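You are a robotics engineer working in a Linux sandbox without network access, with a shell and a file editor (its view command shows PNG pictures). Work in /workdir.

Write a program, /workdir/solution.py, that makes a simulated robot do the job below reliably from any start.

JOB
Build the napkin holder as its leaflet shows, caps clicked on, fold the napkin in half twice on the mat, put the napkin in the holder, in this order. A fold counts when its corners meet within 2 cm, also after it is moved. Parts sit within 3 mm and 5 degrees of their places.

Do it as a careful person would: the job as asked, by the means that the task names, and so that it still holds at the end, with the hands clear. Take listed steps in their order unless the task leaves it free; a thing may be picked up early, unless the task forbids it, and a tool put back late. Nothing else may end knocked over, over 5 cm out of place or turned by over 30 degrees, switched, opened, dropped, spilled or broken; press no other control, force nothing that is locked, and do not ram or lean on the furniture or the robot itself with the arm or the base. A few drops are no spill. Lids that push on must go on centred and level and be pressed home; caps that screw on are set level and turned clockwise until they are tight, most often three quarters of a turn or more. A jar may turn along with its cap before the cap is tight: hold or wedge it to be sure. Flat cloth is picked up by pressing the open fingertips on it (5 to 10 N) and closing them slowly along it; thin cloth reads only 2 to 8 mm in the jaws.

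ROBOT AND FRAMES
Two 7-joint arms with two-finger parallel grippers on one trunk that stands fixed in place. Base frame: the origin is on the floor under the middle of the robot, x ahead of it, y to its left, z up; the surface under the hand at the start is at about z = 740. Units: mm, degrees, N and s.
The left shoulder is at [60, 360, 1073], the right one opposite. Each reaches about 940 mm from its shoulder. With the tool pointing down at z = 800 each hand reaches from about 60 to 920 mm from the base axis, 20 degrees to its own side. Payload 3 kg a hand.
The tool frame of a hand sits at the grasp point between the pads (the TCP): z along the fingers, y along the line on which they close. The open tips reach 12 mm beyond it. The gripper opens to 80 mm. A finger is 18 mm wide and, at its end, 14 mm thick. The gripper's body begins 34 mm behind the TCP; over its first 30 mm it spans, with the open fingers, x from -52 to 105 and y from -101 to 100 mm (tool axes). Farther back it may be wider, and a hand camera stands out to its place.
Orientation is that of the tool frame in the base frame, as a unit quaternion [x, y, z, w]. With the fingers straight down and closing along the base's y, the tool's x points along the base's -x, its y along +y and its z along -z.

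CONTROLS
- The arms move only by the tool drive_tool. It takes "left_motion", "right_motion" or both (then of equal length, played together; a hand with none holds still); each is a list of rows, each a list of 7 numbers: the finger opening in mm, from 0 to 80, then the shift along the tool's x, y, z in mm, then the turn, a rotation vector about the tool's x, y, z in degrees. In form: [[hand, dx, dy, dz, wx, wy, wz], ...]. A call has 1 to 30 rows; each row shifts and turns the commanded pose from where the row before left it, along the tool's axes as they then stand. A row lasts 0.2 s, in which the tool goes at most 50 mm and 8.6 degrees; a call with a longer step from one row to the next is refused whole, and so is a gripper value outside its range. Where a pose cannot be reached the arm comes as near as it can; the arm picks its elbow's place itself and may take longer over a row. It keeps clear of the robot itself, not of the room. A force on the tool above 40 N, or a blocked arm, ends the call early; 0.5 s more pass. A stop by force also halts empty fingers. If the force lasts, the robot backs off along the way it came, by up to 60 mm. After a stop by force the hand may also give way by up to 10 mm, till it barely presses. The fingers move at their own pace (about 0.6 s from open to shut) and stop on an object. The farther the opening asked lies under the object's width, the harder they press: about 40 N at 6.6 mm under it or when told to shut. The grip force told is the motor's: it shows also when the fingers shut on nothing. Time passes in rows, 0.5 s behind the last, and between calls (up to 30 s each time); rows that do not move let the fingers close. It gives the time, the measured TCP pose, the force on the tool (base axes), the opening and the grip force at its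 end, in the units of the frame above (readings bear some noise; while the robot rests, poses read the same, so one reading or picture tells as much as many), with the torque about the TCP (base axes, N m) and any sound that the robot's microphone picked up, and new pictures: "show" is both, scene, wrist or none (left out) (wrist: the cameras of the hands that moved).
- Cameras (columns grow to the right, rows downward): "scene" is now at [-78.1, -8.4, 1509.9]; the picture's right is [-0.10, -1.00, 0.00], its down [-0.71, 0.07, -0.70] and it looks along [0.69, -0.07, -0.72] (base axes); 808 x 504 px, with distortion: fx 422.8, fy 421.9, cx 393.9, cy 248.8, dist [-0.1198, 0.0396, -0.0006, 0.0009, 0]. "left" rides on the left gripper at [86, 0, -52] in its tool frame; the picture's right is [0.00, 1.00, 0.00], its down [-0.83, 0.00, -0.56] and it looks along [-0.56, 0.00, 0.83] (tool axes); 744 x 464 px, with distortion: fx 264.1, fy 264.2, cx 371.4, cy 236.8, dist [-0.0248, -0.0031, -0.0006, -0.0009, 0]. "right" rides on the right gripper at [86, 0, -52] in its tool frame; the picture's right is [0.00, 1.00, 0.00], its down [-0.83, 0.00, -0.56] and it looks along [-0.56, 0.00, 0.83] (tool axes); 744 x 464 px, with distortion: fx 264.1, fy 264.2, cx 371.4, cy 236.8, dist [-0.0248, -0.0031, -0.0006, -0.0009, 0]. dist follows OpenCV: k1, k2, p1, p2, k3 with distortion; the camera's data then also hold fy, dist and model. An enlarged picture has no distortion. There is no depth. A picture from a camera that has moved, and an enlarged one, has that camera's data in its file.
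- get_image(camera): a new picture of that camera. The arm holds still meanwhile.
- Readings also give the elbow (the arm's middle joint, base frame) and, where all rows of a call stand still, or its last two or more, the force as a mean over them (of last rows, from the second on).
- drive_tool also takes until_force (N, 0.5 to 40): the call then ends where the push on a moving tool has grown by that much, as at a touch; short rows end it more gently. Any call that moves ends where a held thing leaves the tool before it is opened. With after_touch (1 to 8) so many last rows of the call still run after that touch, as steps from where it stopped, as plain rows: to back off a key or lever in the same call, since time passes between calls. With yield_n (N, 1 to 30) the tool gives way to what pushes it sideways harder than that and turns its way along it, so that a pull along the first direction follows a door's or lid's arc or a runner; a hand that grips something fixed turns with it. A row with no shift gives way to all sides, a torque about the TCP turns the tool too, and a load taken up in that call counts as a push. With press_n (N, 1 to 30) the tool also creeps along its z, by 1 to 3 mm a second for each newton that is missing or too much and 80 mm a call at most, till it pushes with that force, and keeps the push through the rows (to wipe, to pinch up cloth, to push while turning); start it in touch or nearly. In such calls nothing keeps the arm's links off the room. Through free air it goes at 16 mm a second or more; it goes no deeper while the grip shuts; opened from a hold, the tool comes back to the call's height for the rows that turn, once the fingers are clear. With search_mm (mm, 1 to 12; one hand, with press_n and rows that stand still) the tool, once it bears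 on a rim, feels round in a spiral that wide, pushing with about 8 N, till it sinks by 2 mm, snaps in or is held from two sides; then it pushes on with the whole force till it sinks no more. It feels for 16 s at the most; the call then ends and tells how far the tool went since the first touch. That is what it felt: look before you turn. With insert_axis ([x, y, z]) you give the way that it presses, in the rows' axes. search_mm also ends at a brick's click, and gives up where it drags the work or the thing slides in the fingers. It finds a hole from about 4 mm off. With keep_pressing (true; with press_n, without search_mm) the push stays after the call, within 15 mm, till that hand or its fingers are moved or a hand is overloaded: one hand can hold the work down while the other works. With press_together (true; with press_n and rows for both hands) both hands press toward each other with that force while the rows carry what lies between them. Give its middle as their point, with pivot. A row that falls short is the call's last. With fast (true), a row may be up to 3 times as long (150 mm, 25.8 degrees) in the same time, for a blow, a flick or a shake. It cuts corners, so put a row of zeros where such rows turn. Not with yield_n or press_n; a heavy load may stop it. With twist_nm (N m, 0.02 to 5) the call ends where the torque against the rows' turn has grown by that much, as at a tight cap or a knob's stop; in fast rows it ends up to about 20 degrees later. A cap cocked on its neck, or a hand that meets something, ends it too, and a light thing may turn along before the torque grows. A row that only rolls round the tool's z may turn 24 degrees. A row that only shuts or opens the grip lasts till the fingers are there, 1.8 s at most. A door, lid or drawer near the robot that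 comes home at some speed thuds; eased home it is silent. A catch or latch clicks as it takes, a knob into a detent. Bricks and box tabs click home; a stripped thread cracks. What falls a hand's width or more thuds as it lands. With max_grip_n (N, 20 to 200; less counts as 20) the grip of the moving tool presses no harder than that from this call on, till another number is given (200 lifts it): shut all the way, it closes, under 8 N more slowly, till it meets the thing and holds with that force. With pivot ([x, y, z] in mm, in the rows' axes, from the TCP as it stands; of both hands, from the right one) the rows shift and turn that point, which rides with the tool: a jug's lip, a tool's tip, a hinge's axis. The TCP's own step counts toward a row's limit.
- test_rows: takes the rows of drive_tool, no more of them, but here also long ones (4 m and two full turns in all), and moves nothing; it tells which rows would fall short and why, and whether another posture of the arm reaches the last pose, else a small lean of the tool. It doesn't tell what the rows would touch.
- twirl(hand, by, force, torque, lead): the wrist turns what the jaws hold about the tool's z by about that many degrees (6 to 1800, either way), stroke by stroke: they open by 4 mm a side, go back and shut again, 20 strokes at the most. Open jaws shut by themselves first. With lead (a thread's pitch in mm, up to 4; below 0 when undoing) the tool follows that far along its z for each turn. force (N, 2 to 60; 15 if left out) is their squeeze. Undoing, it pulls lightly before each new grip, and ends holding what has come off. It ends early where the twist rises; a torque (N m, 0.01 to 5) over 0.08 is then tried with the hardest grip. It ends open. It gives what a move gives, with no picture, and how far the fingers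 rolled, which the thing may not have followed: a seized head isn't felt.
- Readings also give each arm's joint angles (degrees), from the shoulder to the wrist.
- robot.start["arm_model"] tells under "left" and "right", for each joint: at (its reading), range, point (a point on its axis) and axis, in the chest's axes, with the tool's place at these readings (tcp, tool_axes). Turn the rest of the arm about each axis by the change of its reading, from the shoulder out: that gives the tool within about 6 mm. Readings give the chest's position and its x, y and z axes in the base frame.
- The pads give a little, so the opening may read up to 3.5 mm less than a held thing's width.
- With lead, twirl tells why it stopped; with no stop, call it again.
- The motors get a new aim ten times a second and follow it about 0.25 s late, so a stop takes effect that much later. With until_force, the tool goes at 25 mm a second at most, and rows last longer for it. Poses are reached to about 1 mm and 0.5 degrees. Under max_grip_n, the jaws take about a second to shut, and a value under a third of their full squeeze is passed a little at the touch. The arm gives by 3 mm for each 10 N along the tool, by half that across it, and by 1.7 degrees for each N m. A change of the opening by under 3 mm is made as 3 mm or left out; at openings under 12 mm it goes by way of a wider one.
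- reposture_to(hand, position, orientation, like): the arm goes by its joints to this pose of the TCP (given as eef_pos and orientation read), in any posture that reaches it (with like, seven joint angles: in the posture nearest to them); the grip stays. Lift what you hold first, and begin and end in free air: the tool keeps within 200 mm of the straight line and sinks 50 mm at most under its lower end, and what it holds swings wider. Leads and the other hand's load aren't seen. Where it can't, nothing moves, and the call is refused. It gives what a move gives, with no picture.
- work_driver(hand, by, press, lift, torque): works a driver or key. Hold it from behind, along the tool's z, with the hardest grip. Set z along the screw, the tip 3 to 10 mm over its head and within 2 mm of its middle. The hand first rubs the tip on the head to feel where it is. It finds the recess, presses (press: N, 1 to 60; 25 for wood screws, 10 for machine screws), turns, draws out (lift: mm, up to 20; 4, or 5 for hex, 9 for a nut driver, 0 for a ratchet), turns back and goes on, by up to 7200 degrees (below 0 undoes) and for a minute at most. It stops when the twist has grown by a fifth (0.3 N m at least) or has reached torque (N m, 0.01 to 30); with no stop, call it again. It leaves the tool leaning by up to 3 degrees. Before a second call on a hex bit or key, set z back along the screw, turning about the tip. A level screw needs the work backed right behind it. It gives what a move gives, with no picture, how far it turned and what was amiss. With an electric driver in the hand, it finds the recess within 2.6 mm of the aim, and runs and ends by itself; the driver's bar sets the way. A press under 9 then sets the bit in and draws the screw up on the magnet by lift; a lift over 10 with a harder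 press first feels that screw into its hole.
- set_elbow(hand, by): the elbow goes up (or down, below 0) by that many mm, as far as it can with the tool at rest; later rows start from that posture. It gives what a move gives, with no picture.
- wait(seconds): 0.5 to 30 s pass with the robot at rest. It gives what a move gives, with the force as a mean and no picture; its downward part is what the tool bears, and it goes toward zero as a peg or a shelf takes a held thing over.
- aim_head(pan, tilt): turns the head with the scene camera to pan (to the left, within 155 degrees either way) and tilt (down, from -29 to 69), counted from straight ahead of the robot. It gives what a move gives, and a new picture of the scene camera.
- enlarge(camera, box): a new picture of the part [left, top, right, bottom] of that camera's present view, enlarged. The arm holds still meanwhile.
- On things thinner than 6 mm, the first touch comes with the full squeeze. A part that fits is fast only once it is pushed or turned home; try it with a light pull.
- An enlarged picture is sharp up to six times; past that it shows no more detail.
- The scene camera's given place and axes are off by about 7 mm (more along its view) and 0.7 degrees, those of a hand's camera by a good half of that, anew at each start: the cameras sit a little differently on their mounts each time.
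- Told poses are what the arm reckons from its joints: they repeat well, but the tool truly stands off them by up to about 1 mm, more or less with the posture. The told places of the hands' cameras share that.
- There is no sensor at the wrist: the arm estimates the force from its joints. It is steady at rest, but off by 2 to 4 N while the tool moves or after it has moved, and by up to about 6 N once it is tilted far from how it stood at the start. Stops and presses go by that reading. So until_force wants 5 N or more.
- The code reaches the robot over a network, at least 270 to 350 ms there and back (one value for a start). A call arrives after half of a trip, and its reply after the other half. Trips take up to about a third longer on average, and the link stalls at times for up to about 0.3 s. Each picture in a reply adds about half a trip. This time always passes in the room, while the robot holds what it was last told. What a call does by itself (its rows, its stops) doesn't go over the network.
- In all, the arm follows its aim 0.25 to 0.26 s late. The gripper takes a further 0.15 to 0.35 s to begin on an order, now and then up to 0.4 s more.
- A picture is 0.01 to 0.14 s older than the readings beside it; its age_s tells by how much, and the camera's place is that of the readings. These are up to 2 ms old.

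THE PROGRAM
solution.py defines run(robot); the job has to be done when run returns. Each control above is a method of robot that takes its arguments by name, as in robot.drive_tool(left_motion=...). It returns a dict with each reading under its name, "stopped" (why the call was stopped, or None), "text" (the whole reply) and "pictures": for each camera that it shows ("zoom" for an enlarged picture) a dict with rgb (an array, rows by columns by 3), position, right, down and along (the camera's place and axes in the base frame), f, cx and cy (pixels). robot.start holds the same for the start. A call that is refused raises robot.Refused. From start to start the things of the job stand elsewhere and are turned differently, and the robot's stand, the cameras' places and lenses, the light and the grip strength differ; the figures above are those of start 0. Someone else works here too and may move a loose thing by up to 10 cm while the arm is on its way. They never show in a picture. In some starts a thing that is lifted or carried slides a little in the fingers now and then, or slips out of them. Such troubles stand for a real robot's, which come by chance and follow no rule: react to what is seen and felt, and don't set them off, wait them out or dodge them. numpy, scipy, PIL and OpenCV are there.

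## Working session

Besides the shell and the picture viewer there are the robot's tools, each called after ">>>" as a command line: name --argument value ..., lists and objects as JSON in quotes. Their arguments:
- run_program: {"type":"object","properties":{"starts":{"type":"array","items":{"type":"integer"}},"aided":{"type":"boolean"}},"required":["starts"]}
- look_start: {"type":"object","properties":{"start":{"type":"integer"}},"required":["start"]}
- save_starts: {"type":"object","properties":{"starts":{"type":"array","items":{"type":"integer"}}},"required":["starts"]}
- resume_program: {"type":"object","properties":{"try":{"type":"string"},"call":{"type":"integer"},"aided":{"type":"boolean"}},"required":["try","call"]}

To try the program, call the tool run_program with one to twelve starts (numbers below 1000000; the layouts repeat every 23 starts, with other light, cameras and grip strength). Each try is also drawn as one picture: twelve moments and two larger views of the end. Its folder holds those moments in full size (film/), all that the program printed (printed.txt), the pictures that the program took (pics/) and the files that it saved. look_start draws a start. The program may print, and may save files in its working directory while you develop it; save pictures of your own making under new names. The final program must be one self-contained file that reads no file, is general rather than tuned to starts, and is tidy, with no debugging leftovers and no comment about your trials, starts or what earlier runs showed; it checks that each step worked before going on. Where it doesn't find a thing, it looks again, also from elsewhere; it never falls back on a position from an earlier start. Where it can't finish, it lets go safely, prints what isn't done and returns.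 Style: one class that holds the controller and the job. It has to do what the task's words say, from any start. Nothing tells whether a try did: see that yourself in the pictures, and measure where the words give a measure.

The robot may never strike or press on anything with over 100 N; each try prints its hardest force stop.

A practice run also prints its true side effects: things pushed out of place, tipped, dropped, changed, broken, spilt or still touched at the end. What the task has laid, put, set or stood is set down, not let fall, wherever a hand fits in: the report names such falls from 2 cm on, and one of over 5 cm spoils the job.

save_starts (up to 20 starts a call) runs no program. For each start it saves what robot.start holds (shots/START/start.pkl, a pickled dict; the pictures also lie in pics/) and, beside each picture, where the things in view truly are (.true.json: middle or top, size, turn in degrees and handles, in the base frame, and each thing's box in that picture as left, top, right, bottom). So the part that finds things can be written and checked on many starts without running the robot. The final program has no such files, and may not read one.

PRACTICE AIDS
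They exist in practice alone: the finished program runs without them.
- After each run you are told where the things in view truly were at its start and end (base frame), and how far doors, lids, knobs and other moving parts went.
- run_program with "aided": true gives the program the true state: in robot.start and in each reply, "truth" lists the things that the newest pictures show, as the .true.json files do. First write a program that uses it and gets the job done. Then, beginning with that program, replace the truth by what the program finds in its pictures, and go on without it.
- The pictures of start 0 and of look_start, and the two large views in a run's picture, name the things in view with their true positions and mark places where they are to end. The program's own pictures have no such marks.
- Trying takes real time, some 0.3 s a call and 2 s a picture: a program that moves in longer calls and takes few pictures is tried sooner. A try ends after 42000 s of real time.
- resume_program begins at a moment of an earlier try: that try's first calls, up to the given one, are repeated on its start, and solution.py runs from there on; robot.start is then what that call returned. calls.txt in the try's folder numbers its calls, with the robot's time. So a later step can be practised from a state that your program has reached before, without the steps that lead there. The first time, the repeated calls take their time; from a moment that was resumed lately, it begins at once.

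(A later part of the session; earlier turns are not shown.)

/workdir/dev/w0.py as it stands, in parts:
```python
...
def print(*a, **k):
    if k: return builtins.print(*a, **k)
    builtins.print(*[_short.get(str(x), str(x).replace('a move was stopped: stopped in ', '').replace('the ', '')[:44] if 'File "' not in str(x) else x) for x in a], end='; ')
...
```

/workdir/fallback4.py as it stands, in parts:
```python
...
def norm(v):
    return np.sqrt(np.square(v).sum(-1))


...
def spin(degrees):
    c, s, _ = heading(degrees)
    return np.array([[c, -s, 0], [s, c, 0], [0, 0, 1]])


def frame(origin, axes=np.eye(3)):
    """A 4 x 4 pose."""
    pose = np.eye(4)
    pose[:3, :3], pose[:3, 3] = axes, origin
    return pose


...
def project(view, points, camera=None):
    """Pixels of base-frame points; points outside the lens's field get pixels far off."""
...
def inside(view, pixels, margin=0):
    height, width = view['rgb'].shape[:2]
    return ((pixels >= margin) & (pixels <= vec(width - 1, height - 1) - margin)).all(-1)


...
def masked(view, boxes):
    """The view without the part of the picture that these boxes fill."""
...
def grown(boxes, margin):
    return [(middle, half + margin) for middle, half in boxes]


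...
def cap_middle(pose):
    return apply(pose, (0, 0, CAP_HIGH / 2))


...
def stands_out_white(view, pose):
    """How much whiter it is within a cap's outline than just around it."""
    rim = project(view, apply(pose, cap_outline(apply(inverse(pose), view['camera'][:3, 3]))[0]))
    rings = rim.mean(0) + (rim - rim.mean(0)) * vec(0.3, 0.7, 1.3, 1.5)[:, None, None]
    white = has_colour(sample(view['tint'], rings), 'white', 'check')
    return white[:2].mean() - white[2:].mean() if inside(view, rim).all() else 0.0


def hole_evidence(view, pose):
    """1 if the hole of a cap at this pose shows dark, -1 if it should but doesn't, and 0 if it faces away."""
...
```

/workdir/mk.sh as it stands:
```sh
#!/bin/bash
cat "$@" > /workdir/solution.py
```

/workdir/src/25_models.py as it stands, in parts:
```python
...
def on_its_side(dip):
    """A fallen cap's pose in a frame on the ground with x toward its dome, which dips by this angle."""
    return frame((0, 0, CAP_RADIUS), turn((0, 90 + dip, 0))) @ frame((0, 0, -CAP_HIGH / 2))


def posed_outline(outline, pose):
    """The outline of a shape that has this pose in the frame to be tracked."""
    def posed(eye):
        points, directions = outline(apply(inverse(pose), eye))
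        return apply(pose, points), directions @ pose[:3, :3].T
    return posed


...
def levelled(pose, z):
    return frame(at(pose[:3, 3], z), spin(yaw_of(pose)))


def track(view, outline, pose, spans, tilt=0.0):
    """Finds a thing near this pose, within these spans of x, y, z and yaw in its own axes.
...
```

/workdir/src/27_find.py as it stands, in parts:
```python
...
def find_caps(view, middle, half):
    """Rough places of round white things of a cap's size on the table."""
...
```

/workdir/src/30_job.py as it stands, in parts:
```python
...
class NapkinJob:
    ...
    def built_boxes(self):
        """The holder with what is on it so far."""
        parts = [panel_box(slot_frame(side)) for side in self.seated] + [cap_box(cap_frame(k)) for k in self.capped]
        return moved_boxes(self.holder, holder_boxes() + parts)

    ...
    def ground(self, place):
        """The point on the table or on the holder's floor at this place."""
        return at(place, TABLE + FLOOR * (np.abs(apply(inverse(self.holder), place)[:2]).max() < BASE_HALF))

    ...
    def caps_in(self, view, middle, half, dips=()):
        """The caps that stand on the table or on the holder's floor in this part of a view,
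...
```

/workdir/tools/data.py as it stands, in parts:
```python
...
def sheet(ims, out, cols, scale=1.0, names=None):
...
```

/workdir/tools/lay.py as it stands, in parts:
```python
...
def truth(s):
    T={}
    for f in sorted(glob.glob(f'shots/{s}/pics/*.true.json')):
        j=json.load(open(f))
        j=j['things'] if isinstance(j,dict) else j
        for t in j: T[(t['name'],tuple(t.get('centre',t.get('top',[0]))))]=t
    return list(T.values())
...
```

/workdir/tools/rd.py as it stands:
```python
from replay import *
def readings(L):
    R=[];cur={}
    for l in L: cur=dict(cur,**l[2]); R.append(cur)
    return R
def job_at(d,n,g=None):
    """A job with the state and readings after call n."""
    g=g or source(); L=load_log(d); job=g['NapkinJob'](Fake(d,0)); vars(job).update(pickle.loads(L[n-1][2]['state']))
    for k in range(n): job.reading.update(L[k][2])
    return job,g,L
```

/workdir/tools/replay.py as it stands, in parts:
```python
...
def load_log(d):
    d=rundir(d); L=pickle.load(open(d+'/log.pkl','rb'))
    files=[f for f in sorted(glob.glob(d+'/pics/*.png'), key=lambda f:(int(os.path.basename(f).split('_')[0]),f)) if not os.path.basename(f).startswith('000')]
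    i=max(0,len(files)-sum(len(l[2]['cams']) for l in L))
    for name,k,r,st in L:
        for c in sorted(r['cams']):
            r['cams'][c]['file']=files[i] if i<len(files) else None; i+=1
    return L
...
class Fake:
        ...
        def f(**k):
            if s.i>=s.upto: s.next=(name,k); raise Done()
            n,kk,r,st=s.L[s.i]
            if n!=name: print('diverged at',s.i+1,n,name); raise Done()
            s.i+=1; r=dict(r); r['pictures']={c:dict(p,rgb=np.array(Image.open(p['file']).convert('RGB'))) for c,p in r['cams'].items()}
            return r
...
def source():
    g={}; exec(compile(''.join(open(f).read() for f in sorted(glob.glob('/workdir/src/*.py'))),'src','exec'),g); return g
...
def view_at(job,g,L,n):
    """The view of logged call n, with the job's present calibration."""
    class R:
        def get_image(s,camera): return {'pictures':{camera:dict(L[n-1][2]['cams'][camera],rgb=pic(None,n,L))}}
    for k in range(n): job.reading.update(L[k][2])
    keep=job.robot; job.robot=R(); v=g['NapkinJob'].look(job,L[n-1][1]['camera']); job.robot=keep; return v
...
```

>>> run_program --starts '[1023,1024,1025,1026,1027,1028]' --aided true

```text
start 1023: the program ran to its end; ended at 843 s after 381 calls; force stops 0; side effects: none; picture: runs/281_start1023/film.png
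truly, at the start (base frame, mm): holder middle [589.0, -79.0, 768.0], turned -74.0 degrees; snowflake panel middle [560.0, -292.0, 764.0], turned 9.0 degrees; lettered panel middle [565.0, -327.0, 764.0], turned 9.0 degrees; snowflake panel middle [571.0, -363.0, 764.0], turned 9.0 degrees; lettered panel middle [576.0, -398.0, 764.0], turned 9.0 degrees; snow cap middle [816.0, -70.0, 750.0], turned -71.0 degrees; snow cap middle [781.0, -256.0, 750.0], turned 163.0 degrees; snow cap middle [786.0, -186.0, 750.0], turned 69.0 degrees; snow cap middle [726.0, -364.0, 750.0], turned 39.0 degrees; napkin middle [720.0, 312.0, 741.0], its own corners [[541.0, 467.0, 741.0], [563.0, 135.0, 741.0], [898.0, 163.0, 741.0], [877.0, 481.0, 741.0]], 98% lying open; mat top [710.0, 260.0, 740.0], turned 90.0 degrees; holder top [589.0, -79.0, 748.0], turned 106.0 degrees; panel rest middle [568.0, -345.0, 748.0], turned -81.0 degrees; long snowflake arm middle [585.0, -472.0, 746.0], turned -3.0 degrees; long snowflake arm middle [585.0, -538.0, 746.0], turned 1.0 degrees; long snowflake arm middle [735.0, -472.0, 746.0], turned 3.0 degrees
truly, at the end (base frame, mm): holder middle [587.0, -87.0, 768.0], turned -73.0 degrees; snowflake panel middle [619.0, -192.0, 768.0], turned 17.0 degrees; lettered panel middle [482.0, -118.0, 768.0], turned 107.0 degrees; snowflake panel middle [555.0, 19.0, 768.0], turned 17.0 degrees; lettered panel middle [693.0, -56.0, 768.0], turned 107.0 degrees; snow cap middle [662.0, 50.0, 799.0], turned -131.0 degrees; snow cap middle [450.0, -13.0, 798.0], turned -156.0 degrees; snow cap middle [514.0, -224.0, 799.0], turned 95.0 degrees; snow cap middle [724.0, -161.0, 798.0], turned 134.0 degrees; napkin middle [720.0, 312.0, 741.0], its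 own corners [[541.0, 467.0, 741.0], [563.0, 135.0, 741.0], [898.0, 163.0, 741.0], [877.0, 481.0, 741.0]], 98% lying open; mat top [710.0, 260.0, 740.0], turned 90.0 degrees; holder top [587.0, -87.0, 748.0], turned 107.0 degrees; star ornament pack middle [550.0, 760.0, 778.0], turned -90.0 degrees; long snowflake arm middle [585.0, -670.0, 746.0], turned 3.0 degrees; snowflake ornament pack middle [650.0, 760.0, 778.0], turned -84.0 degrees; long snowflake arm middle [585.0, -604.0, 746.0], turned -2.0 degrees

LIFT; #109; OK#120; 
CARRY; #144; OK#154; the jaws missed the part; 
LIFT; #190; turned; fetc; a move was stopped: stopped in row 7 (right hand): the force; turned; fetc; fetc; gone; OK#263; gone; sear; 
LIFT; #305; sear; turned; fetc; sear; OK#365; ALL ON; calls 381 time 842;

start 1024: the program ran to its end; ended at 2944 s after 1166 calls; force stops 0; side effects: none; picture: runs/281_start1024/film.png
truly, at the start (base frame, mm): holder middle [615.0, -285.0, 768.0], turned 86.0 degrees; snowflake panel middle [530.0, -481.0, 764.0], turned -18.0 degrees; lettered panel middle [519.0, -516.0, 764.0], turned -18.0 degrees; snowflake panel middle [509.0, -550.0, 764.0], turned -18.0 degrees; lettered panel middle [498.0, -584.0, 764.0], turned -18.0 degrees; snow cap middle [782.0, -181.0, 750.0], turned -86.0 degrees; snow cap middle [780.0, -228.0, 750.0], turned -61.0 degrees; snow cap middle [799.0, -310.0, 750.0], turned -96.0 degrees; snow cap middle [798.0, -431.0, 750.0], turned 54.0 degrees; napkin middle [750.0, 99.0, 741.0], its own corners [[564.0, 245.0, 741.0], [601.0, -86.0, 741.0], [935.0, -42.0, 741.0], [899.0, 275.0, 741.0]], 98% lying open; mat top [710.0, 60.0, 740.0], turned 90.0 degrees; holder top [615.0, -285.0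, 748.0], turned -94.0 degrees; panel rest middle [514.0, -533.0, 748.0], turned -108.0 degrees; long snowflake arm middle [585.0, -672.0, 746.0], turned -3.0 degrees; long snowflake arm middle [585.0, -738.0, 746.0], turned 1.0 degrees; long snowflake arm middle [585.0, -804.0, 746.0], turned -2.0 degrees
truly, at the end (base frame, mm): holder middle [606.0, -291.0, 768.0], turned 87.0 degrees; snowflake panel middle [612.0, -181.0, 768.0], turned -3.0 degrees; lettered panel middle [496.0, -285.0, 768.0], turned 87.0 degrees; snowflake panel middle [601.0, -401.0, 768.0], turned -3.0 degrees; lettered panel middle [716.0, -297.0, 768.0], turned 87.0 degrees; snow cap middle [491.0, -396.0, 798.0], turned -124.0 degrees; snow cap middle [711.0, -406.0, 798.0], turned -70.0 degrees; snow cap middle [696.0, -200.0, 758.0], turned 14.0 degrees; snow cap middle [502.0, -176.0, 798.0], turned 50.0 degrees; napkin middle [750.0, 99.0, 741.0], its own corners [[564.0, 245.0, 741.0], [601.0, -86.0, 741.0], [935.0, -42.0, 741.0], [899.0, 275.0, 741.0]], 98% lying open; mat top [710.0, 60.0, 740.0], turned 90.0 degrees; holder top [606.0, -291.0, 748.0], turned -93.0 degrees; long snowflake arm middle [585.0, -672.0, 746.0], turned -3.0 degrees; long snowflake arm middle [585.0, -738.0, 746.0], turned 1.0 degrees; star ornament pack middle [550.0, 560.0, 778.0], turned -90.0 degrees; long snowflake arm middle [585.0, -804.0, 746.0], turned -2.0 degrees
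a move was stopped: stopped in row 5 (right hand): the held ; sear; a move was stopped: stopped in row 7 (right hand): the force; sear; the fallen panel is askew in the fingers; sear; the white panel isn't where it was; sear; 
LIFT; #309; OK#320; 
CARRY; #347; turned; fetc; OK#381; 
CARRY; #413; OK#428; sear; 
CARRY; #473; sear; gone; sear; gone; sear; gone; sear; gone; gone; sear; no cap can be brought to a post; sear; gone; sear; gone; gone; sear; no cap can be brought to a post; sear; gone; gone; sear; gone; gone; sear; gone; sear; no cap can be brought to a post; gone; gone; sear; gone; sear; gone; a step failed again and again; calls 1166 time 2944;

start 1025: the program ran to its end; ended at 1170 s after 549 calls; force stops 1, the hardest at 41 N; side effects: none; picture: runs/281_start1025/film.png
truly, at the start (base frame, mm): holder middle [584.0, -102.0, 768.0], turned 94.0 degrees; snowflake panel middle [618.0, -285.0, 764.0], turned -1.0 degrees; lettered panel middle [617.0, -321.0, 764.0], turned -1.0 degrees; snowflake panel middle [617.0, -357.0, 764.0], turned -1.0 degrees; lettered panel middle [616.0, -393.0, 764.0], turned -1.0 degrees; snow cap middle [786.0, -245.0, 750.0], turned 57.0 degrees; snow cap middle [756.0, -46.0, 750.0], turned -103.0 degrees; snow cap middle [773.0, -317.0, 750.0], turned -164.0 degrees; snow cap middle [794.0, -91.0, 750.0], turned -114.0 degrees; napkin middle [742.0, 318.0, 741.0], its own corners [[548.0, 453.0, 741.0], [605.0, 124.0, 741.0], [935.0, 189.0, 741.0], [879.0, 503.0, 741.0]], 98% lying open; mat top [710.0, 260.0, 740.0], turned 90.0 degrees; holder top [584.0, -102.0, 748.0], turned -86.0 degrees; panel rest middle [617.0, -339.0, 748.0], turned -91.0 degrees; long snowflake arm middle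 [585.0, -472.0, 746.0], turned -3.0 degrees; napkin holder leaflet middle [944.0, -165.0, 873.0], turned -90.0 degrees; long snowflake arm middle [735.0, -472.0, 746.0], turned 3.0 degrees
truly, at the end (base frame, mm): holder middle [581.0, -108.0, 768.0], turned 94.0 degrees; snowflake panel middle [574.0, 2.0, 768.0], turned 4.0 degrees; lettered panel middle [472.0, -116.0, 768.0], turned 94.0 degrees; snowflake panel middle [588.0, -218.0, 768.0], turned 4.0 degrees; lettered panel middle [692.0, -101.0, 768.0], turned 94.0 degrees; snow cap middle [464.0, -6.0, 798.0], turned 102.0 degrees; snow cap middle [479.0, -225.0, 798.0], turned -84.0 degrees; snow cap middle [563.0, -190.0, 757.0], turned -179.0 degrees; snow cap middle [684.0, 9.0, 799.0], turned 172.0 degrees; napkin middle [742.0, 318.0, 741.0], its own corners [[548.0, 453.0, 741.0], [605.0, 124.0, 741.0], [935.0, 189.0, 741.0], [879.0, 503.0, 741.0]], 98% lying open; mat top [710.0, 260.0, 740.0], turned 90.0 degrees; holder top [581.0, -108.0, 748.0], turned -86.0 degrees; star ornament pack middle [550.0, 760.0, 778.0], turned -90.0 degrees; long snowflake arm middle [585.0, -670.0, 746.0], turned 3.0 degrees; snowflake ornament pack middle [650.0, 760.0, 778.0], turned -84.0 degrees; long snowflake arm middle [585.0, -604.0, 746.0], turned -2.0 degrees

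CARRY; #111; OK#121; 
LIFT; #146; gone; turned; fetc; fetc; OK#207; 
LIFT; #237; OK#255; sear; 
CARRY; #287; gone; sear; gone; sear; gone; sear; gone; sear; no cap can be brought to a post; gone; gone; a hand fell short of its goal; a hand fell short of its goal; a hand fell short of its goal; a hand fell short of its goal; a hand fell short of its goal; a hand fell short of its goal; a hand fell short of its goal; a hand fell short of its goal; a hand fell short of its goal; a hand fell short of its goal; a hand fell short of its goal; a hand fell short of its goal; a step failed again and again; calls 549 time 1170;

start 1026: the program ran to its end; ended at 1340 s after 575 calls; force stops 0; side effects: none; picture: runs/281_start1026/film.png
truly, at the start (base frame, mm): holder middle [559.0, -82.0, 768.0], turned -89.0 degrees; snowflake panel middle [642.0, -272.0, 764.0], turned -12.0 degrees; lettered panel middle [635.0, -307.0, 764.0], turned -12.0 degrees; snowflake panel middle [627.0, -343.0, 764.0], turned -12.0 degrees; lettered panel middle [620.0, -378.0, 764.0], turned -12.0 degrees; snow cap middle [728.0, -23.0, 750.0], turned -96.0 degrees; snow cap middle [792.0, -44.0, 750.0], turned 73.0 degrees; snow cap middle [817.0, -157.0, 750.0], turned -86.0 degrees; snow cap middle [785.0, -285.0, 750.0], turned -114.0 degrees; napkin middle [763.0, 321.0, 741.0], its own corners [[564.0, 449.0, 741.0], [633.0, 123.0, 741.0], [961.0, 199.0, 741.0], [894.0, 511.0, 741.0]], 98% lying open; mat top [710.0, 260.0, 740.0], turned 90.0 degrees; holder top [559.0, -82.0, 748.0], turned 91.0 degrees; panel rest middle [631.0, -325.0, 748.0], turned -102.0 degrees; long snowflake arm middle [585.0, -472.0, 746.0], turned -3.0 degrees; long snowflake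 arm middle [735.0, -472.0, 746.0], turned 3.0 degrees; long snowflake arm middle [585.0, -538.0, 746.0], turned 1.0 degrees
truly, at the end (base frame, mm): holder middle [555.0, -88.0, 768.0], turned -88.0 degrees; snowflake panel middle [551.0, 22.0, 768.0], turned 2.0 degrees; lettered panel middle [665.0, -85.0, 768.0], turned 92.0 degrees; snowflake panel middle [558.0, -198.0, 768.0], turned 2.0 degrees; lettered panel middle [445.0, -91.0, 768.0], turned 92.0 degrees; snow cap middle [669.0, -195.0, 798.0], turned 145.0 degrees; snow cap middle [442.0, 19.0, 799.0], turned 75.0 degrees; snow cap middle [662.0, 25.0, 798.0], turned 139.0 degrees; snow cap middle [449.0, -202.0, 798.0], turned -105.0 degrees; napkin middle [763.0, 321.0, 741.0], its own corners [[564.0, 449.0, 741.0], [633.0, 123.0, 741.0], [961.0, 199.0, 741.0], [894.0, 511.0, 741.0]], 98% lying open; mat top [710.0, 260.0, 740.0], turned 90.0 degrees; holder top [555.0, -88.0, 748.0], turned 92.0 degrees; star ornament pack middle [550.0, 760.0, 778.0], turned -90.0 degrees; long snowflake arm middle [585.0, -670.0, 746.0], turned 3.0 degrees; long snowflake arm middle [585.0, -604.0, 746.0], turned -2.0 degrees; snowflake ornament pack middle [650.0, 760.0, 778.0], turned -84.0 degrees

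LIFT; #109; turned; fetc; fetc; fetc; a move was stopped: stopped in row 12 (left hand): the held ; OK#167; gone; gone; 
CARRY; #219; turned; fetc; fetc; OK#276; sear; turned; fetc; sear; 
LIFT; #345; sear; turned; fetc; sear; OK#403; sear; turned; fetc; fetc; sear; 
LIFT; #489; sear; turned; fetc; fetc; sear; OK#559; ALL ON; calls 575 time 1340;

start 1027: the program ran to its end; ended at 1316 s after 604 calls; force stops 0; side effects: none; picture: runs/281_start1027/film.png
truly, at the start (base frame, mm): holder middle [563.0, 23.0, 768.0], turned -88.0 degrees; snowflake panel middle [621.0, -145.0, 764.0], turned 1.0 degrees; lettered panel middle [622.0, -181.0, 764.0], turned 1.0 degrees; snowflake panel middle [622.0, -217.0, 764.0], turned 1.0 degrees; lettered panel middle [623.0, -253.0, 764.0], turned 1.0 degrees; snow cap middle [749.0, 15.0, 750.0], turned -96.0 degrees; snow cap middle [811.0, 28.0, 750.0], turned -123.0 degrees; snow cap middle [764.0, -142.0, 750.0], turned -39.0 degrees; snow cap middle [761.0, -87.0, 750.0], turned -137.0 degrees; napkin middle [671.0, 390.0, 741.0], its own corners [[451.0, 476.0, 741.0], [582.0, 170.0, 741.0], [889.0, 309.0, 741.0], [762.0, 601.0, 741.0]], 98% lying open; mat top [710.0, 360.0, 740.0], turned 90.0 degrees; holder top [563.0, 23.0, 748.0], turned 92.0 degrees; panel rest middle [622.0, -199.0, 748.0], turned -89.0 degrees; long snowflake arm middle [585.0, -372.0, 746.0], turned -3.0 degrees; long snowflake arm middle [585.0, -438.0, 746.0], turned 1.0 degrees; long snowflake arm middle [735.0, -372.0, 746.0], turned 3.0 degrees
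truly, at the end (base frame, mm): holder middle [560.0, 18.0, 768.0], turned -88.0 degrees; snowflake panel middle [556.0, 128.0, 768.0], turned 2.0 degrees; lettered panel middle [670.0, 22.0, 768.0], turned 92.0 degrees; snowflake panel middle [564.0, -92.0, 768.0], turned 2.0 degrees; lettered panel middle [450.0, 14.0, 768.0], turned 92.0 degrees; snow cap middle [665.0, 132.0, 799.0], turned 76.0 degrees; snow cap middle [454.0, -96.0, 798.0], turned 152.0 degrees; snow cap middle [446.0, 124.0, 798.0], turned -9.0 degrees; snow cap middle [836.0, -40.0, 751.0], turned -99.0 degrees; napkin middle [671.0, 390.0, 741.0], its own corners [[451.0, 476.0, 741.0], [582.0, 170.0, 741.0], [889.0, 309.0, 741.0], [762.0, 601.0, 741.0]], 98% lying open; mat top [710.0, 360.0, 740.0], turned 90.0 degrees; holder top [560.0, 18.0, 748.0], turned 92.0 degrees; star ornament pack middle [550.0, 860.0, 778.0], turned -90.0 degrees; long snowflake arm middle [585.0, -570.0, 746.0], turned 3.0 degrees; snowflake ornament pack middle [650.0, 860.0, 778.0], turned -84.0 degrees; long snowflake arm middle [585.0, -504.0, 746.0], turned -2.0 degrees

LIFT; #121; OK#134; gone; gone; 
CARRY; #185; OK#202; a move was stopped: stopped in row 6 (left hand): the held t; turned; fetc; sear; 
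LIFT; #293; sear; OK#327; sear; gone; sear; gone; sear; no cap can be brought to a post; gone; a hand fell short of its goal; gone; a hand fell short of its goal; a hand fell short of its goal; a hand fell short of its goal; a hand fell short of its goal; a hand fell short of its goal; a hand fell short of its goal; a hand fell short of its goal; a hand fell short of its goal; a hand fell short of its goal; a hand fell short of its goal; a hand fell short of its goal; a hand fell short of its goal; a step failed again and again; calls 604 time 1315;

start 1028: the program ran to its end; ended at 928 s after 411 calls; force stops 0; side effects: none; picture: runs/281_start1028/film.png
truly, at the start (base frame, mm): holder middle [540.0, -82.0, 768.0], turned 171.0 degrees; snowflake panel middle [627.0, -296.0, 764.0], turned 10.0 degrees; lettered panel middle [633.0, -332.0, 764.0], turned 10.0 degrees; snowflake panel middle [639.0, -367.0, 764.0], turned 10.0 degrees; lettered panel middle [646.0, -403.0, 764.0], turned 10.0 degrees; snow cap middle [714.0, -80.0, 750.0], turned -77.0 degrees; snow cap middle [758.0, -163.0, 750.0], turned 77.0 degrees; snow cap middle [793.0, -223.0, 750.0], turned 113.0 degrees; snow cap middle [794.0, -320.0, 750.0], turned -55.0 degrees; napkin middle [746.0, 308.0, 741.0], its own corners [[571.0, 468.0, 741.0], [585.0, 135.0, 741.0], [921.0, 155.0, 741.0], [907.0, 473.0, 741.0]], 97% lying open; mat top [710.0, 260.0, 740.0], turned 90.0 degrees; holder top [540.0, -82.0, 748.0], turned -9.0 degrees; panel rest middle [636.0, -349.0, 748.0], turned -80.0 degrees; long snowflake arm middle [585.0, -472.0, 746.0], turned -3.0 degrees; long snowflake arm middle [585.0, -538.0, 746.0], turned 1.0 degrees; long snowflake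 arm middle [735.0, -472.0, 746.0], turned 3.0 degrees
truly, at the end (base frame, mm): holder middle [534.0, -86.0, 768.0], turned 173.0 degrees; snowflake panel middle [425.0, -73.0, 768.0], turned 83.0 degrees; lettered panel middle [520.0, -196.0, 768.0], turned -7.0 degrees; snowflake panel middle [644.0, -100.0, 768.0], turned 83.0 degrees; lettered panel middle [547.0, 23.0, 768.0], turned -7.0 degrees; snow cap middle [412.0, -182.0, 799.0], turned -46.0 degrees; snow cap middle [630.0, -209.0, 798.0], turned 67.0 degrees; snow cap middle [657.0, 9.0, 798.0], turned -166.0 degrees; snow cap middle [439.0, 36.0, 798.0], turned -20.0 degrees; napkin middle [746.0, 308.0, 741.0], its own corners [[571.0, 468.0, 741.0], [585.0, 135.0, 741.0], [921.0, 155.0, 741.0], [907.0, 473.0, 741.0]], 97% lying open; mat top [710.0, 260.0, 740.0], turned 90.0 degrees; holder top [534.0, -86.0, 748.0], turned -7.0 degrees; star ornament pack middle [550.0, 760.0, 778.0], turned -90.0 degrees; long snowflake arm middle [585.0, -670.0, 746.0], turned 3.0 degrees; long snowflake arm middle [585.0, -604.0, 746.0], turned -2.0 degrees; snowflake ornament pack middle [650.0, 760.0, 778.0], turned -84.0 degrees

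CARRY; #107; OK#117; 
LIFT; #142; OK#159; 
LIFT; #186; gone; OK#208; sear; gone; gone; gone; sear; gone; sear; 
LIFT; #344; sear; OK#393; ALL ON; calls 411 time 928;
```

```bash
cd /workdir && ./mk.sh src/*.py && for s in 1025 1027; do echo == $s; n=$(grep -n "fell short" runs/281_start$s/spy.txt | head -1 | cut -d: -f1); sed -n "$((n-22)),$((n+12))p" runs/281_start$s/spy.txt | cut -c1-190; done; grep -n "passed its limit" runs/281_start1025/spy.txt | cut -c1-160
```

```text
== 1025
#431 pick>locate_cap camera=right
#431    TROUBLE the cap isn't where it was
#432 free_hands>rise  r [564.2, -192.9, 900.2] w34.3 F[-1, 1, 0]
#433 views>travel  r [561.8, -109.0, 930.3] w34.3 F[-1, 0, 0]
#434 measure_holder>views camera=right
#434    track track_holder sup 0.92 step [-0.13 -0.22 -0.32  0.06 -0.08  0.01]
#435 views>travel  r [685.6, -108.7, 949.5] w34.3 F[-3, 2, 0]
#436 see_caps>views camera=right
#437 pick>travel  r [779.7, -468.1, 835.1] w34.3 F[-1, 0, 2]
#438 pick>locate_cap camera=right
#438    TROUBLE the cap isn't where it was
#439 free_hands>rise  r [779.4, -467.7, 900.2] w34.3 F[-1, 1, -1]
#440 views>travel  r [561.5, -109.4, 929.3] w34.3 F[-1, 0, 1]
#441 measure_holder>views camera=right
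#441    track track_holder sup 0.93 step [ 0.15  0.07 -0.3   0.02 -0.11 -0.01]
#442 views>travel  r [685.8, -108.9, 949.2] w34.3 F[-4, 2, 1]
#443 see_caps>views camera=right
#444 views>travel  r [659.2, -107.7, 1041.0] w34.3 F[-2, 4, 0]
#445 see_caps>views camera=right
#446 views>travel  r [659.2, 11.2, 1039.9] w34.3 F[-2, 1, 2]
#447 views>travel  r [659.4, 10.7, 1040.1] w34.3 F[-2, 1, 2]
#448 views>travel  r [659.4, 10.7, 1040.1] w34.3 F[-2, 1, 2]
#448    TROUBLE a hand fell short of its goal
#449 views>travel  r [561.9, -109.7, 930.3] w34.3 F[-2, 1, 2]
#450 measure_holder>views camera=right
#450    track track_holder sup 0.92 step [ 0.15  0.17 -0.23  0.09 -0.1  -0.02]
#451 views>travel  r [685.7, -108.1, 950.6] w34.3 F[-1, 3, 2]
#452 see_caps>views camera=right
#453 views>travel  r [658.7, -107.5, 1040.0] w34.3 F[-2, 1, -1]
#454 see_caps>views camera=right
#455 views>travel  r [659.4, 9.5, 1039.7] w34.3 F[-2, 1, 1]
#456 views>travel  r [658.9, 10.2, 1040.1] w34.3 F[-2, 0, 2]
#457 views>travel  r [658.9, 10.2, 1040.2] w34.3 F[-2, 1, 2]
#457    TROUBLE a hand fell short of its goal
#458 views>travel  r [561.2, -108.1, 929.1] w34.3 F[-3, 1, 0]
== 1027
#467    TROUBLE no cap can be brought to a post
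#468 views>travel  r [541.6, 16.2, 930.5] w34.8 F[1, -3, 1]
#469 measure_holder>views camera=right
#469    track track_holder sup 0.92 step [ 0.02 -0.29 -0.21 -0.13 -0.06  0.01]
#470 views>travel  r [663.0, 18.8, 949.8] w34.8 F[1, 0, 3]
#471 see_caps>views camera=right
#472 views>travel  r [637.9, 18.1, 1040.0] w34.8 F[2, 0, 0]
#473 see_caps>views camera=right
#474 pick>travel  r [780.2, -367.5, 836.9] w34.8 F[1, -1, 2]
#475 pick>locate_cap camera=right
#475    TROUBLE the cap isn't where it was
#476 free_hands>rise  r [780.5, -367.0, 900.1] w34.8 F[0, -2, 0]
#477 views>travel  r [540.3, 17.3, 929.7] w34.8 F[1, 0, 0]
#478 measure_holder>views camera=right
#478    track track_holder sup 0.89 step [ 0.37  0.13 -0.28 -0.14  0.    0.02]
#479 views>travel  r [663.9, 18.5, 950.0] w34.8 F[1, -2, -2]
#480 see_caps>views camera=right
#481 views>travel  r [637.4, 18.2, 1039.5] w34.8 F[2, -1, 2]
#482 see_caps>views camera=right
#483 views>travel  r [638.0, 25.6, 1039.4] w34.8 F[0, 1, 2]
#484 views>travel  r [637.8, 25.8, 1039.4] w34.8 F[0, 1, 2]
#485 views>travel  r [638.6, 25.8, 1040.5] w34.8 F[0, 1, 2]
#485    TROUBLE a hand fell short of its goal
#486 views>travel  r [540.0, 18.4, 929.4] w34.8 F[1, 0, 1]
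#487 measure_holder>views camera=right
#487    track track_holder sup 0.91 step [ 0.   -0.22 -0.39 -0.08 -0.06  0.01]
#488 views>travel  r [661.7, 18.2, 949.4] w34.8 F[0, 1, 0]
#489 see_caps>views camera=right
#490 views>travel  r [636.9, 17.9, 1040.4] w34.8 F[1, 1, -1]
#491 see_caps>views camera=right
#492 pick>travel  r [632.5, -371.7, 833.7] w34.8 F[1, 0, 4]
#493 pick>locate_cap camera=right
#493    TROUBLE the cap isn't where it was
#494 free_hands>rise  r [632.9, -371.2, 900.1] w34.8 F[0, 0, -2]
#495 views>travel  r [539.7, 17.3, 930.3] w34.8 F[1, -1, 2]
217:#175 g>fetch_stray_cap until_force=7 r [366.8, -107.9, 755.2] w21.1 F[0, 1, 2] STOP stopped in row 18 (right hand): the force on the tool passed its limit a
```

```bash
cd /workdir/tools && cat > t57.py <<'E'
from rd import *
for d,ns in (('281_start1025',(290,310,330,350,370,390,410,433,446)),('281_start1027',(340,400,440,483))):
    L=load_log('/workdir/runs/'+d); R=readings(L)
    for n in ns: print(d[-4:],n,R[n-1]['right_eef_pos'],R[n-1]['right_joint angles'],R[n-1]['right_elbow'])
    print(L[ns[-1]-1][2].get('text','')[:300])
E
python t57.py; cd ..; for s in 1024 1025 1027; do echo $s; grep -B2 "isn't where it was" runs/281_start$s/spy.txt | grep -E "travel" | awk '{print $1,$2,$3,$4,$5,$6}' | head -14 | tr '\n' ';'; echo; done; sed -n 205,219p runs/281_start1025/spy.txt | cut -c1-150
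```

```text
1025 290 [686.3, -108.3, 949.8] [-9.7, 35.4, 38.2, 94.7, -24.9, 59.1, 36.3] [301.0, -348.9, 1293.1]
1025 310 [541.5, -213.8, 1029.5] [-15.0, -5.7, 31.4, 130.7, 3.9, 54.2, -52.0] [108.9, -329.0, 1394.0]
1025 330 [658.7, 22.0, 1039.5] [24.4, 31.4, 10.8, 79.0, -6.1, 70.2, 35.7] [266.9, -248.9, 1299.9]
1025 350 [561.7, -108.2, 929.6] [47.9, 14.1, -21.5, 124.0, 7.3, 43.2, 18.1] [183.9, -268.0, 1361.1]
1025 370 [628.1, -386.0, 1029.7] [59.0, 12.7, -64.3, 117.4, 13.6, 57.4, -171.1] [178.1, -309.1, 1372.9]
1025 390 [610.9, -167.5, 1030.0] [76.6, 16.7, -61.2, 113.5, 16.7, 59.6, -173.0] [160.1, -252.1, 1364.0]
1025 410 [716.7, -146.2, 1028.7] [64.5, 46.9, -66.1, 84.4, 43.2, 76.6, 29.2] [237.0, -164.0, 1264.9]
1025 433 [561.8, -109.0, 930.3] [139.5, -36.3, -108.7, 121.3, -43.7, 54.5, 51.8] [269.0, -436.1, 1312.0]
1025 446 [659.2, 11.2, 1039.9] [163.6, -68.3, -90.7, 77.0, -68.8, 93.7, 61.7] [365.1, -364.0, 1189.0]
time: 1017.9
left_eef_pos: [480.5, 699.8, 1019.9]
left_orientation: [0.0, 1.0, -0.001, 0.003]
left_contact_force: [0.4, 2.9, -1.6]
left_moment: [-0.24, 0.07, 0.06]
left_width: 79.9
left_finger_force: 0.0
left_joint angles: [-18.2, 2.1, -21.0, 124.1, 1.3, 53.8, -39.8]
left_elbow: [135.1, 416.0, 1386.
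1027 340 [477.6, -699.2, 1023.1] [-47.2, 1.3, 8.2, 124.4, -0.6, 54.2, -38.4] [129.2, -417.0, 1387.0]
1027 400 [587.8, -30.5, 1029.5] [6.4, 16.7, 28.1, 105.0, -9.1, 60.6, -155.6] [215.1, -304.1, 1355.0]
1027 440 [609.2, -248.0, 1029.4] [36.3, 5.3, -25.3, 118.8, 2.6, 56.9, -163.6] [164.0, -327.2, 1380.9]
1027 483 [638.0, 25.6, 1039.4] [163.8, -65.6, -92.6, 79.8, -65.5, 92.0, 63.8] [361.0, -362.2, 1199.9]
time: 1146.9
left_eef_pos: [479.9, 700.0, 1019.8]
left_orientation: [-0.003, 1.0, -0.003, 0.0]
left_contact_force: [0.4, 0.5, -0.5]
left_moment: [-0.1, -0.04, 0.09]
left_width: 0.0
left_finger_force: 20.9
left_joint angles: [-85.6, 3.0, 47.0, 123.9, -2.4, 54.2, -37.0]
left_elbow: [126.0, 427.9, 1386
1024
#504 pick>travel r [633.9, -676.1, 835.2];#537 pick>travel r [781.4, -742.8, 834.4];#596 pick>travel r [631.9, -806.3, 834.8];#655 pick>travel r [632.2, -863.5, 836.6];#664 pick>travel r [781.5, -667.3, 834.7];#753 pick>travel r [782.0, -740.5, 835.7];#812 pick>travel r [632.3, -738.0, 835.3];#823 pick>travel r [779.2, -666.5, 835.6];#912 pick>travel r [782.0, -740.6, 834.3];#921 pick>travel r [781.9, -669.5, 836.6];#954 pick>travel r [632.0, -736.8, 833.7];#963 pick>travel r [631.6, -671.3, 835.1];#996 pick>travel r [632.7, -802.3, 834.4];#1061 pick>travel r [631.7, -674.3, 836.1];
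1025
#152 pick>travel r [780.9, -468.5, 836.6];#294 pick>travel r [564.1, -190.8, 835.5];#320 pick>travel r [632.2, -605.0, 833.8];#346 pick>travel r [631.3, -474.4, 834.5];#372 pick>travel r [631.7, -539.3, 836.5];#430 pick>travel r [563.9, -192.5, 834.8];#437 pick>travel r [779.7, -468.1, 835.1];
1027
#155 pick>travel r [779.8, -363.7, 833.5];#164 pick>travel r [629.4, -370.3, 835.9];#375 pick>travel r [630.0, -434.5, 836.6];#408 pick>travel r [779.7, -436.7, 833.7];#474 pick>travel r [780.2, -367.5, 836.9];#492 pick>travel r [632.5, -371.7, 833.7];
#165 pick>travel  r [753.5, -247.3, 835.3] w34.3 F[1, 2, 0]
#166 pick>locate_cap camera=right
#166    TROUBLE the cap isn't turned as it seemed to be
#167 free_hands>rise  r [753.3, -246.7, 899.2] w34.3 F[-1, 1, 1]
#168 pick>travel  r [749.5, -249.9, 835.6] w34.3 F[2, 1, 1]
#169 pick>locate_cap camera=right
#169    track locate_cap sup 1.00 step [-2.22 -0.85  0.    0.   -0.    1.28]
#170 fetch_stray_cap>pick  r [749.4, -252.4, 821.8] w34.3 F[0, 2, 1]
#171 pick>reach_in until_force=9 r [750.2, -252.6, 755.6] w34.3 F[-1, 0, 2]
#172 take>set_grip  r [750.1, -252.5, 755.6] w21.1 F[-1, 0, 1]
#173 pick>rise  r [750.1, -252.5, 850.3] w21.1 F[0, 0, 1]
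#174 fetch_stray_cap>travel  r [366.0, -109.8, 778.7] w21.1 F[0, 2, 4]
#175 g>fetch_stray_cap until_force=7 r [366.8, -107.9, 755.2] w21.1 F[0, 1, 2] STOP stopped in row 18 (right hand): the force on the tool passed its l
#176 loosen>set_grip  r [366.8, -107.9, 755.2] w35.0 F[0, 2, 2]
#177 let_go>rise  r [366.4, -107.8, 849.3] w35.0 F[0, 3, -2]
```

```bash
cd /workdir/tools && grep -n "def find_caps" -A16 ../src/27_find.py | cut -d- -f2-; cat > t58.py <<'E'
from rd import *
g=source(); globals().update({k:v for k,v in g.items() if not k.startswith('__') and k not in globals()})
ims=[];lab=[]
for d,a,b,c in (('281_start1024',474,503,(696,-200,758)),('281_start1025',288,298,(563,-190,757)),('281_start1027',341,374,(836,-40,751))):
    job,g,L=job_at('/workdir/runs/'+d,b,g)
    ns=[k for k in range(a,b+1) if L[k-1][0]=='get_image' and L[k-1][1]['camera']!='scene'][:12]
    for k in ns:
        v=view_at(job,g,L,k); u=project(v,np.array(c,float))
        if not inside(v,u,5): continue
        m=masked(v,grown(job.built_boxes()[1:],1))
        ro=[round(norm((r-c)[:2])) for r in find_caps(m,np.array(c[:2],float),60)]
        ok=[round(norm(cap_middle(p)-c)) for p in job.caps_in(v,np.array(c[:2],float),60,dips=(10,))]
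        im=v['rgb'].copy(); im[m['covered']>0.5]=im[m['covered']>0.5]*0.8+np.array([0,0,50])
        ims.append(cv2.resize(cv2.getRectSubPix(im,(80,80),tuple(map(float,u))),None,fx=2.2,fy=2.2)); lab.append('%d %s%s'%(k,ro,ok))
sheet(ims,'/workdir/v/a.png',8,1.0,lab)
E
python t58.py
```

```text
209:def find_caps(view, middle, half):
    """Rough places of round white things of a cap's size on the table."""
    step = 1.5
    places, tint, seen = plan(view, TABLE + CAP_HIGH / 2, middle, half, step)
    white = has_colour(tint, 'white', 'check') & seen
    cells = np.arange(-16, 17) * step
    radius = np.hypot(cells[:, None], cells[None])
    core, ring = np.float32(radius < 9), np.float32((radius > 16) & (radius < 22))
    score = smooth(white, core / core.sum()) - smooth(white | ~seen, ring / ring.sum())
    score = cv2.GaussianBlur(score, (0, 0), 1.5)
    return [places[index] for index in peaks(score, 0.4, 18 / step)]


def find_leaflet(view, beyond):
    """The foot of what stands behind the work, as a frame with x pointing away from the robot, or None."""
    step = 2
    places, tint, seen = plan(view, TABLE, (beyond[0] + 170, beyond[1]), (170, 200), step)
```

View /workdir/v/a.png

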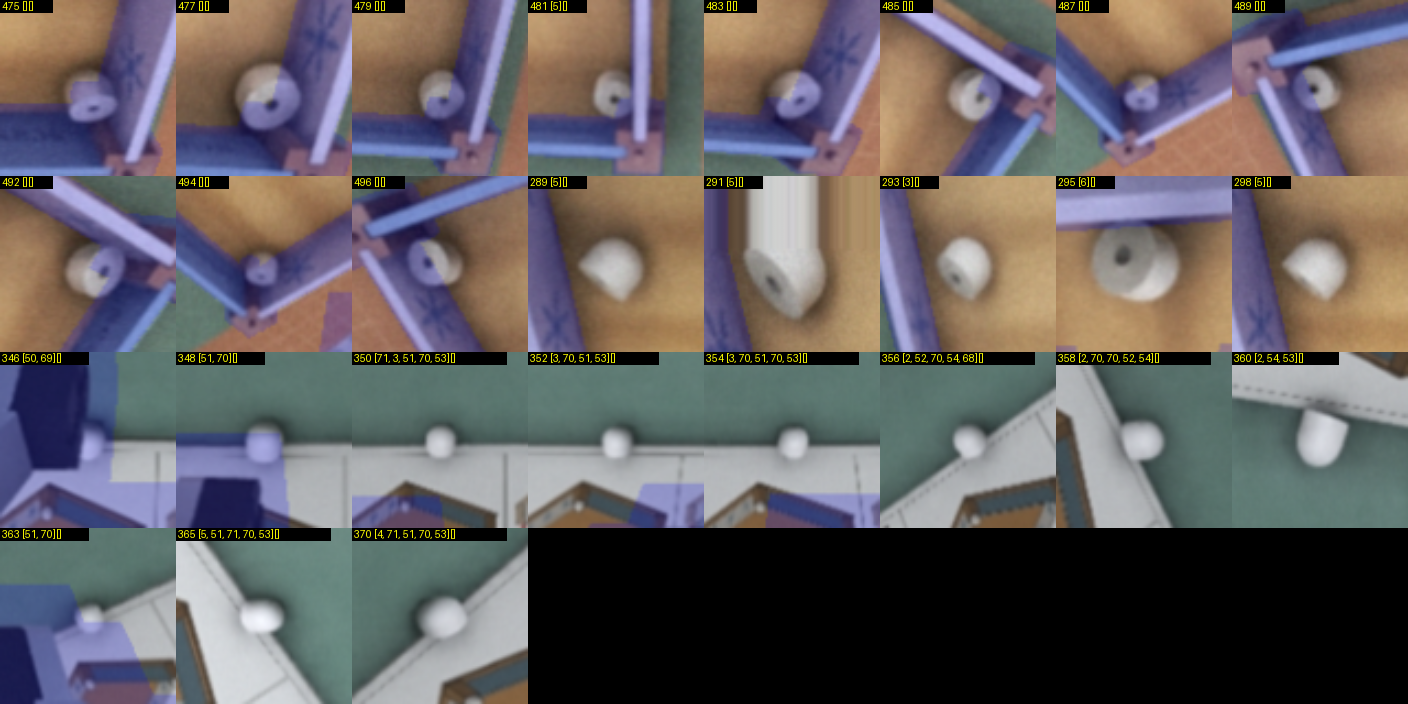

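```bash
cd /workdir/tools && grep -h -A13 "^def masked" ../src/20_cam.py; grep -h -A6 "^def has_colour" ../src/20_cam.py;  sed -n '/^def cap_outline/,/^def normal_shifts/p' ../src/25_models.py; sed -n '/^def fit(/,/^def upright/p' ../src/25_models.py | tail -12; cat > t59.py <<'E'
from rd import *
g=source(); globals().update({k:v for k,v in g.items() if not k.startswith('__') and k not in globals()})
for d,ks,c in (('281_start1024',(477,481,485,489,492),(696,-200,758)),('281_start1025',(289,293,295,431),(563,-190,757)),('281_start1027',(350,352,356,358,360,365,370),(836,-40,751))):
    job,g,L=job_at('/workdir/runs/'+d,ks[-1],g); c=np.array(c,float)
    print([(t['centre'],t['tilt']) for t in truth(L[ks[0]-1][2],'snow cap') if norm(t['centre']-c)<9],job.leaflet[:3,3])
    for k in ks:
        v=view_at(job,g,L,k); m=masked(v,grown(job.built_boxes()[1:],1)); row=[]
        for w in (m,v):
            fits=[]
            for dip in range(0,90,10):
                for yaw in range(0,360,30):
                    place,s=track(w,posed_outline(cap_outline,on_its_side(dip)),frame(job.ground(c),spin(yaw)),(6,6,0.3,15))
                    fits.append((s-0.05-dip/500,dip,levelled(place,job.ground(c)[2])@on_its_side(dip)))
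            s,dip,p=max(fits,key=lambda f:f[0]+0.12*hole_evidence(w,f[2])); row+=['sup %.2f dip %d white %.2f err %.1f |'%(s,dip,stands_out_white(w,p),norm(cap_middle(p)-c))]
        print(d[-4:],k,*row)
E
python t59.py
```

```text
def masked(view, boxes):
    """The view without the part of the picture that these boxes fill."""
    mask = view['covered'].copy()
    grid = np.array(list(itertools.product(np.linspace(-1, 1, 9), repeat=3)))
    for middle, half in boxes:
        pixels = project(view, apply(middle, grid * half))
        pixels = pixels[pixels[:, 0] > -1e4]
        if len(pixels):
            cv2.fillConvexPoly(mask, cv2.convexHull(pixels.astype(np.int32)), 1)
    return dict(view, covered=mask)


def peaks(score, least, apart):
    """Indices of the local maxima above a threshold, best first."""
def has_colour(tint, *names):
    """Where the nearest of the known colours is one of these."""
    distances = np.stack([norm(tint[..., :2] - np.float32(c)) for c in COLOURS.values()], -1)
    return np.isin(distances.argmin(-1), [list(COLOURS).index(name) for name in names])


def plan(view, z, middle, half, step):
def cap_outline(eye):
    """A cap's silhouette: a short cylinder under a dome."""
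    rings = [(CAP_RADIUS, z) for z in np.linspace(0, CAP_SIDE, 5)[:-1]]
    rings += [(CAP_RADIUS * c, CAP_SIDE + (CAP_HIGH - CAP_SIDE) * s) for c, s, _ in map(heading, range(0, 91, 6))]
    circle = np.array([heading(a) for a in range(0, 360, 6)])
    return silhouette(np.concatenate([circle * radius + (0, 0, z) for radius, z in rings]), eye, 60)


def on_its_side(dip):
    """A fallen cap's pose in a frame on the ground with x toward its dome, which dips by this angle."""
    return frame((0, 0, CAP_RADIUS), turn((0, 90 + dip, 0))) @ frame((0, 0, -CAP_HIGH / 2))


def posed_outline(outline, pose):
    """The outline of a shape that has this pose in the frame to be tracked."""
    def posed(eye):
        points, directions = outline(apply(inverse(pose), eye))
        return apply(pose, points), directions @ pose[:3, :3].T
    return posed


# ---------------------------------------------------------------- fitting shapes to pictures

def edge_profiles(view, outline, pose, reach):
    """Along the normals of a shape's visible outline: how sharply the colour changes within `reach` pixels.
    `pose` is the shape's place in the camera's frame."""
    points, directions = outline(inverse(pose)[:3, 3])
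    pixels = project(view, apply(pose, points), np.eye(4))
    tangents = project(view, apply(pose, points + 0.5 * directions), np.eye(4)) - pixels
    usable = inside(view, pixels, 4) & (norm(tangents) > 0.05) & (norm(tangents) < 10)
    usable[usable] = view['covered'][tuple(np.round(pixels[usable, ::-1]).astype(int).T)] < 0.5
    points, pixels, tangents = points[usable], pixels[usable], unit(tangents[usable])
    normals = tangents[:, ::-1] * (1, -1)
    offsets = np.arange(-reach, reach + 0.1, 0.5)
    if not len(points):
        return points, pixels, normals, offsets, np.zeros((0, len(offsets)))
    lines = pixels[:, None] + normals[:, None] * np.r_[-reach - 0.5, offsets, reach + 0.5][:, None]
    colours = sum(sample(view['smooth'], lines + tangents[:, None] * k) for k in (-1, 0, 1)) / 3
    return points, pixels, normals, offsets, norm(colours[:, 2:] - colours[:, :-2])


def normal_shifts(view, place, params, points, normals):
            best = np.clip((np.sqrt(crest) * np.exp(-(offsets / width) ** 2 / 4)).argmax(1), 1, len(offsets) - 2)
            before, top, after = (edges[np.arange(len(best)), best + k] for k in (-1, 0, 1))
            offset = offsets[best] + np.clip(0.25 * (after - before) / (2 * top - before - after + 1e-6), -0.5, 0.5)
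            weight = np.clip((top - 4) / 10, 0, 1) / (1 + (2 * offset / width) ** 2)
            rows.append(normal_shifts(view, place, params, points, normals) * weight[:, None])
            targets.append(offset * weight)
            support.append(np.mean((top > 5) & (np.abs(offset) < 1.2)))
        params = params + np.linalg.lstsq(np.vstack(rows), np.concatenate(targets), rcond=None)[0]
    return params, min(support)


def upright(params):
[([696.0, -200.0, 758.0], 164)] [ 850.65 -306.    740.  ]
1024 477 sup 0.95 dip 0 white 0.58 err 1.5 | sup 0.83 dip 60 white 0.61 err 1.8 |
1024 481 sup 0.83 dip 60 white 0.56 err 1.5 | sup 0.80 dip 50 white 0.53 err 1.4 |
1024 485 sup 0.93 dip 10 white 0.61 err 6.8 | sup 0.86 dip 10 white 0.59 err 7.1 |
1024 489 sup 0.93 dip 10 white 0.52 err 7.5 | sup 0.77 dip 40 white 0.57 err 3.1 |
1024 492 sup 0.93 dip 10 white 0.64 err 6.8 | sup 0.92 dip 0 white 0.61 err 2.6 |
[([563.0, -190.0, 757.0], 126)] [ 849.13 -108.42  740.  ]
1025 289 sup 0.89 dip 20 white 1.00 err 2.1 | sup 0.89 dip 20 white 1.00 err 2.1 |
1025 293 sup 0.87 dip 40 white 1.00 err 1.9 | sup 0.87 dip 40 white 1.00 err 1.9 |
1025 295 sup 0.89 dip 30 white 0.72 err 2.2 | sup 0.86 dip 20 white 0.73 err 2.2 |
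1025 431 sup 0.91 dip 20 white 0.72 err 2.2 | sup 0.88 dip 20 white 0.73 err 2.2 |
[([836.0, -40.0, 751.0], 91)] [849.51 -14.3  740.  ]
1027 350 sup 0.93 dip 0 white 0.51 err 2.5 | sup 0.93 dip 0 white 0.51 err 2.5 |
1027 352 sup 0.84 dip 20 white 0.48 err 3.6 | sup 0.84 dip 20 white 0.48 err 3.6 |
1027 356 sup 0.88 dip 10 white 0.49 err 2.9 | sup 0.88 dip 10 white 0.49 err 2.9 |
1027 358 sup 0.95 dip 0 white 0.59 err 3.4 | sup 0.95 dip 0 white 0.59 err 3.4 |
1027 360 sup 0.95 dip 0 white 0.62 err 0.8 | sup 0.95 dip 0 white 0.62 err 0.8 |
1027 365 sup 0.85 dip 0 white 0.47 err 3.7 | sup 0.85 dip 0 white 0.47 err 3.7 |
1027 370 sup 0.70 dip 0 white 0.47 err 3.8 | sup 0.70 dip 0 white 0.47 err 3.8 |
```

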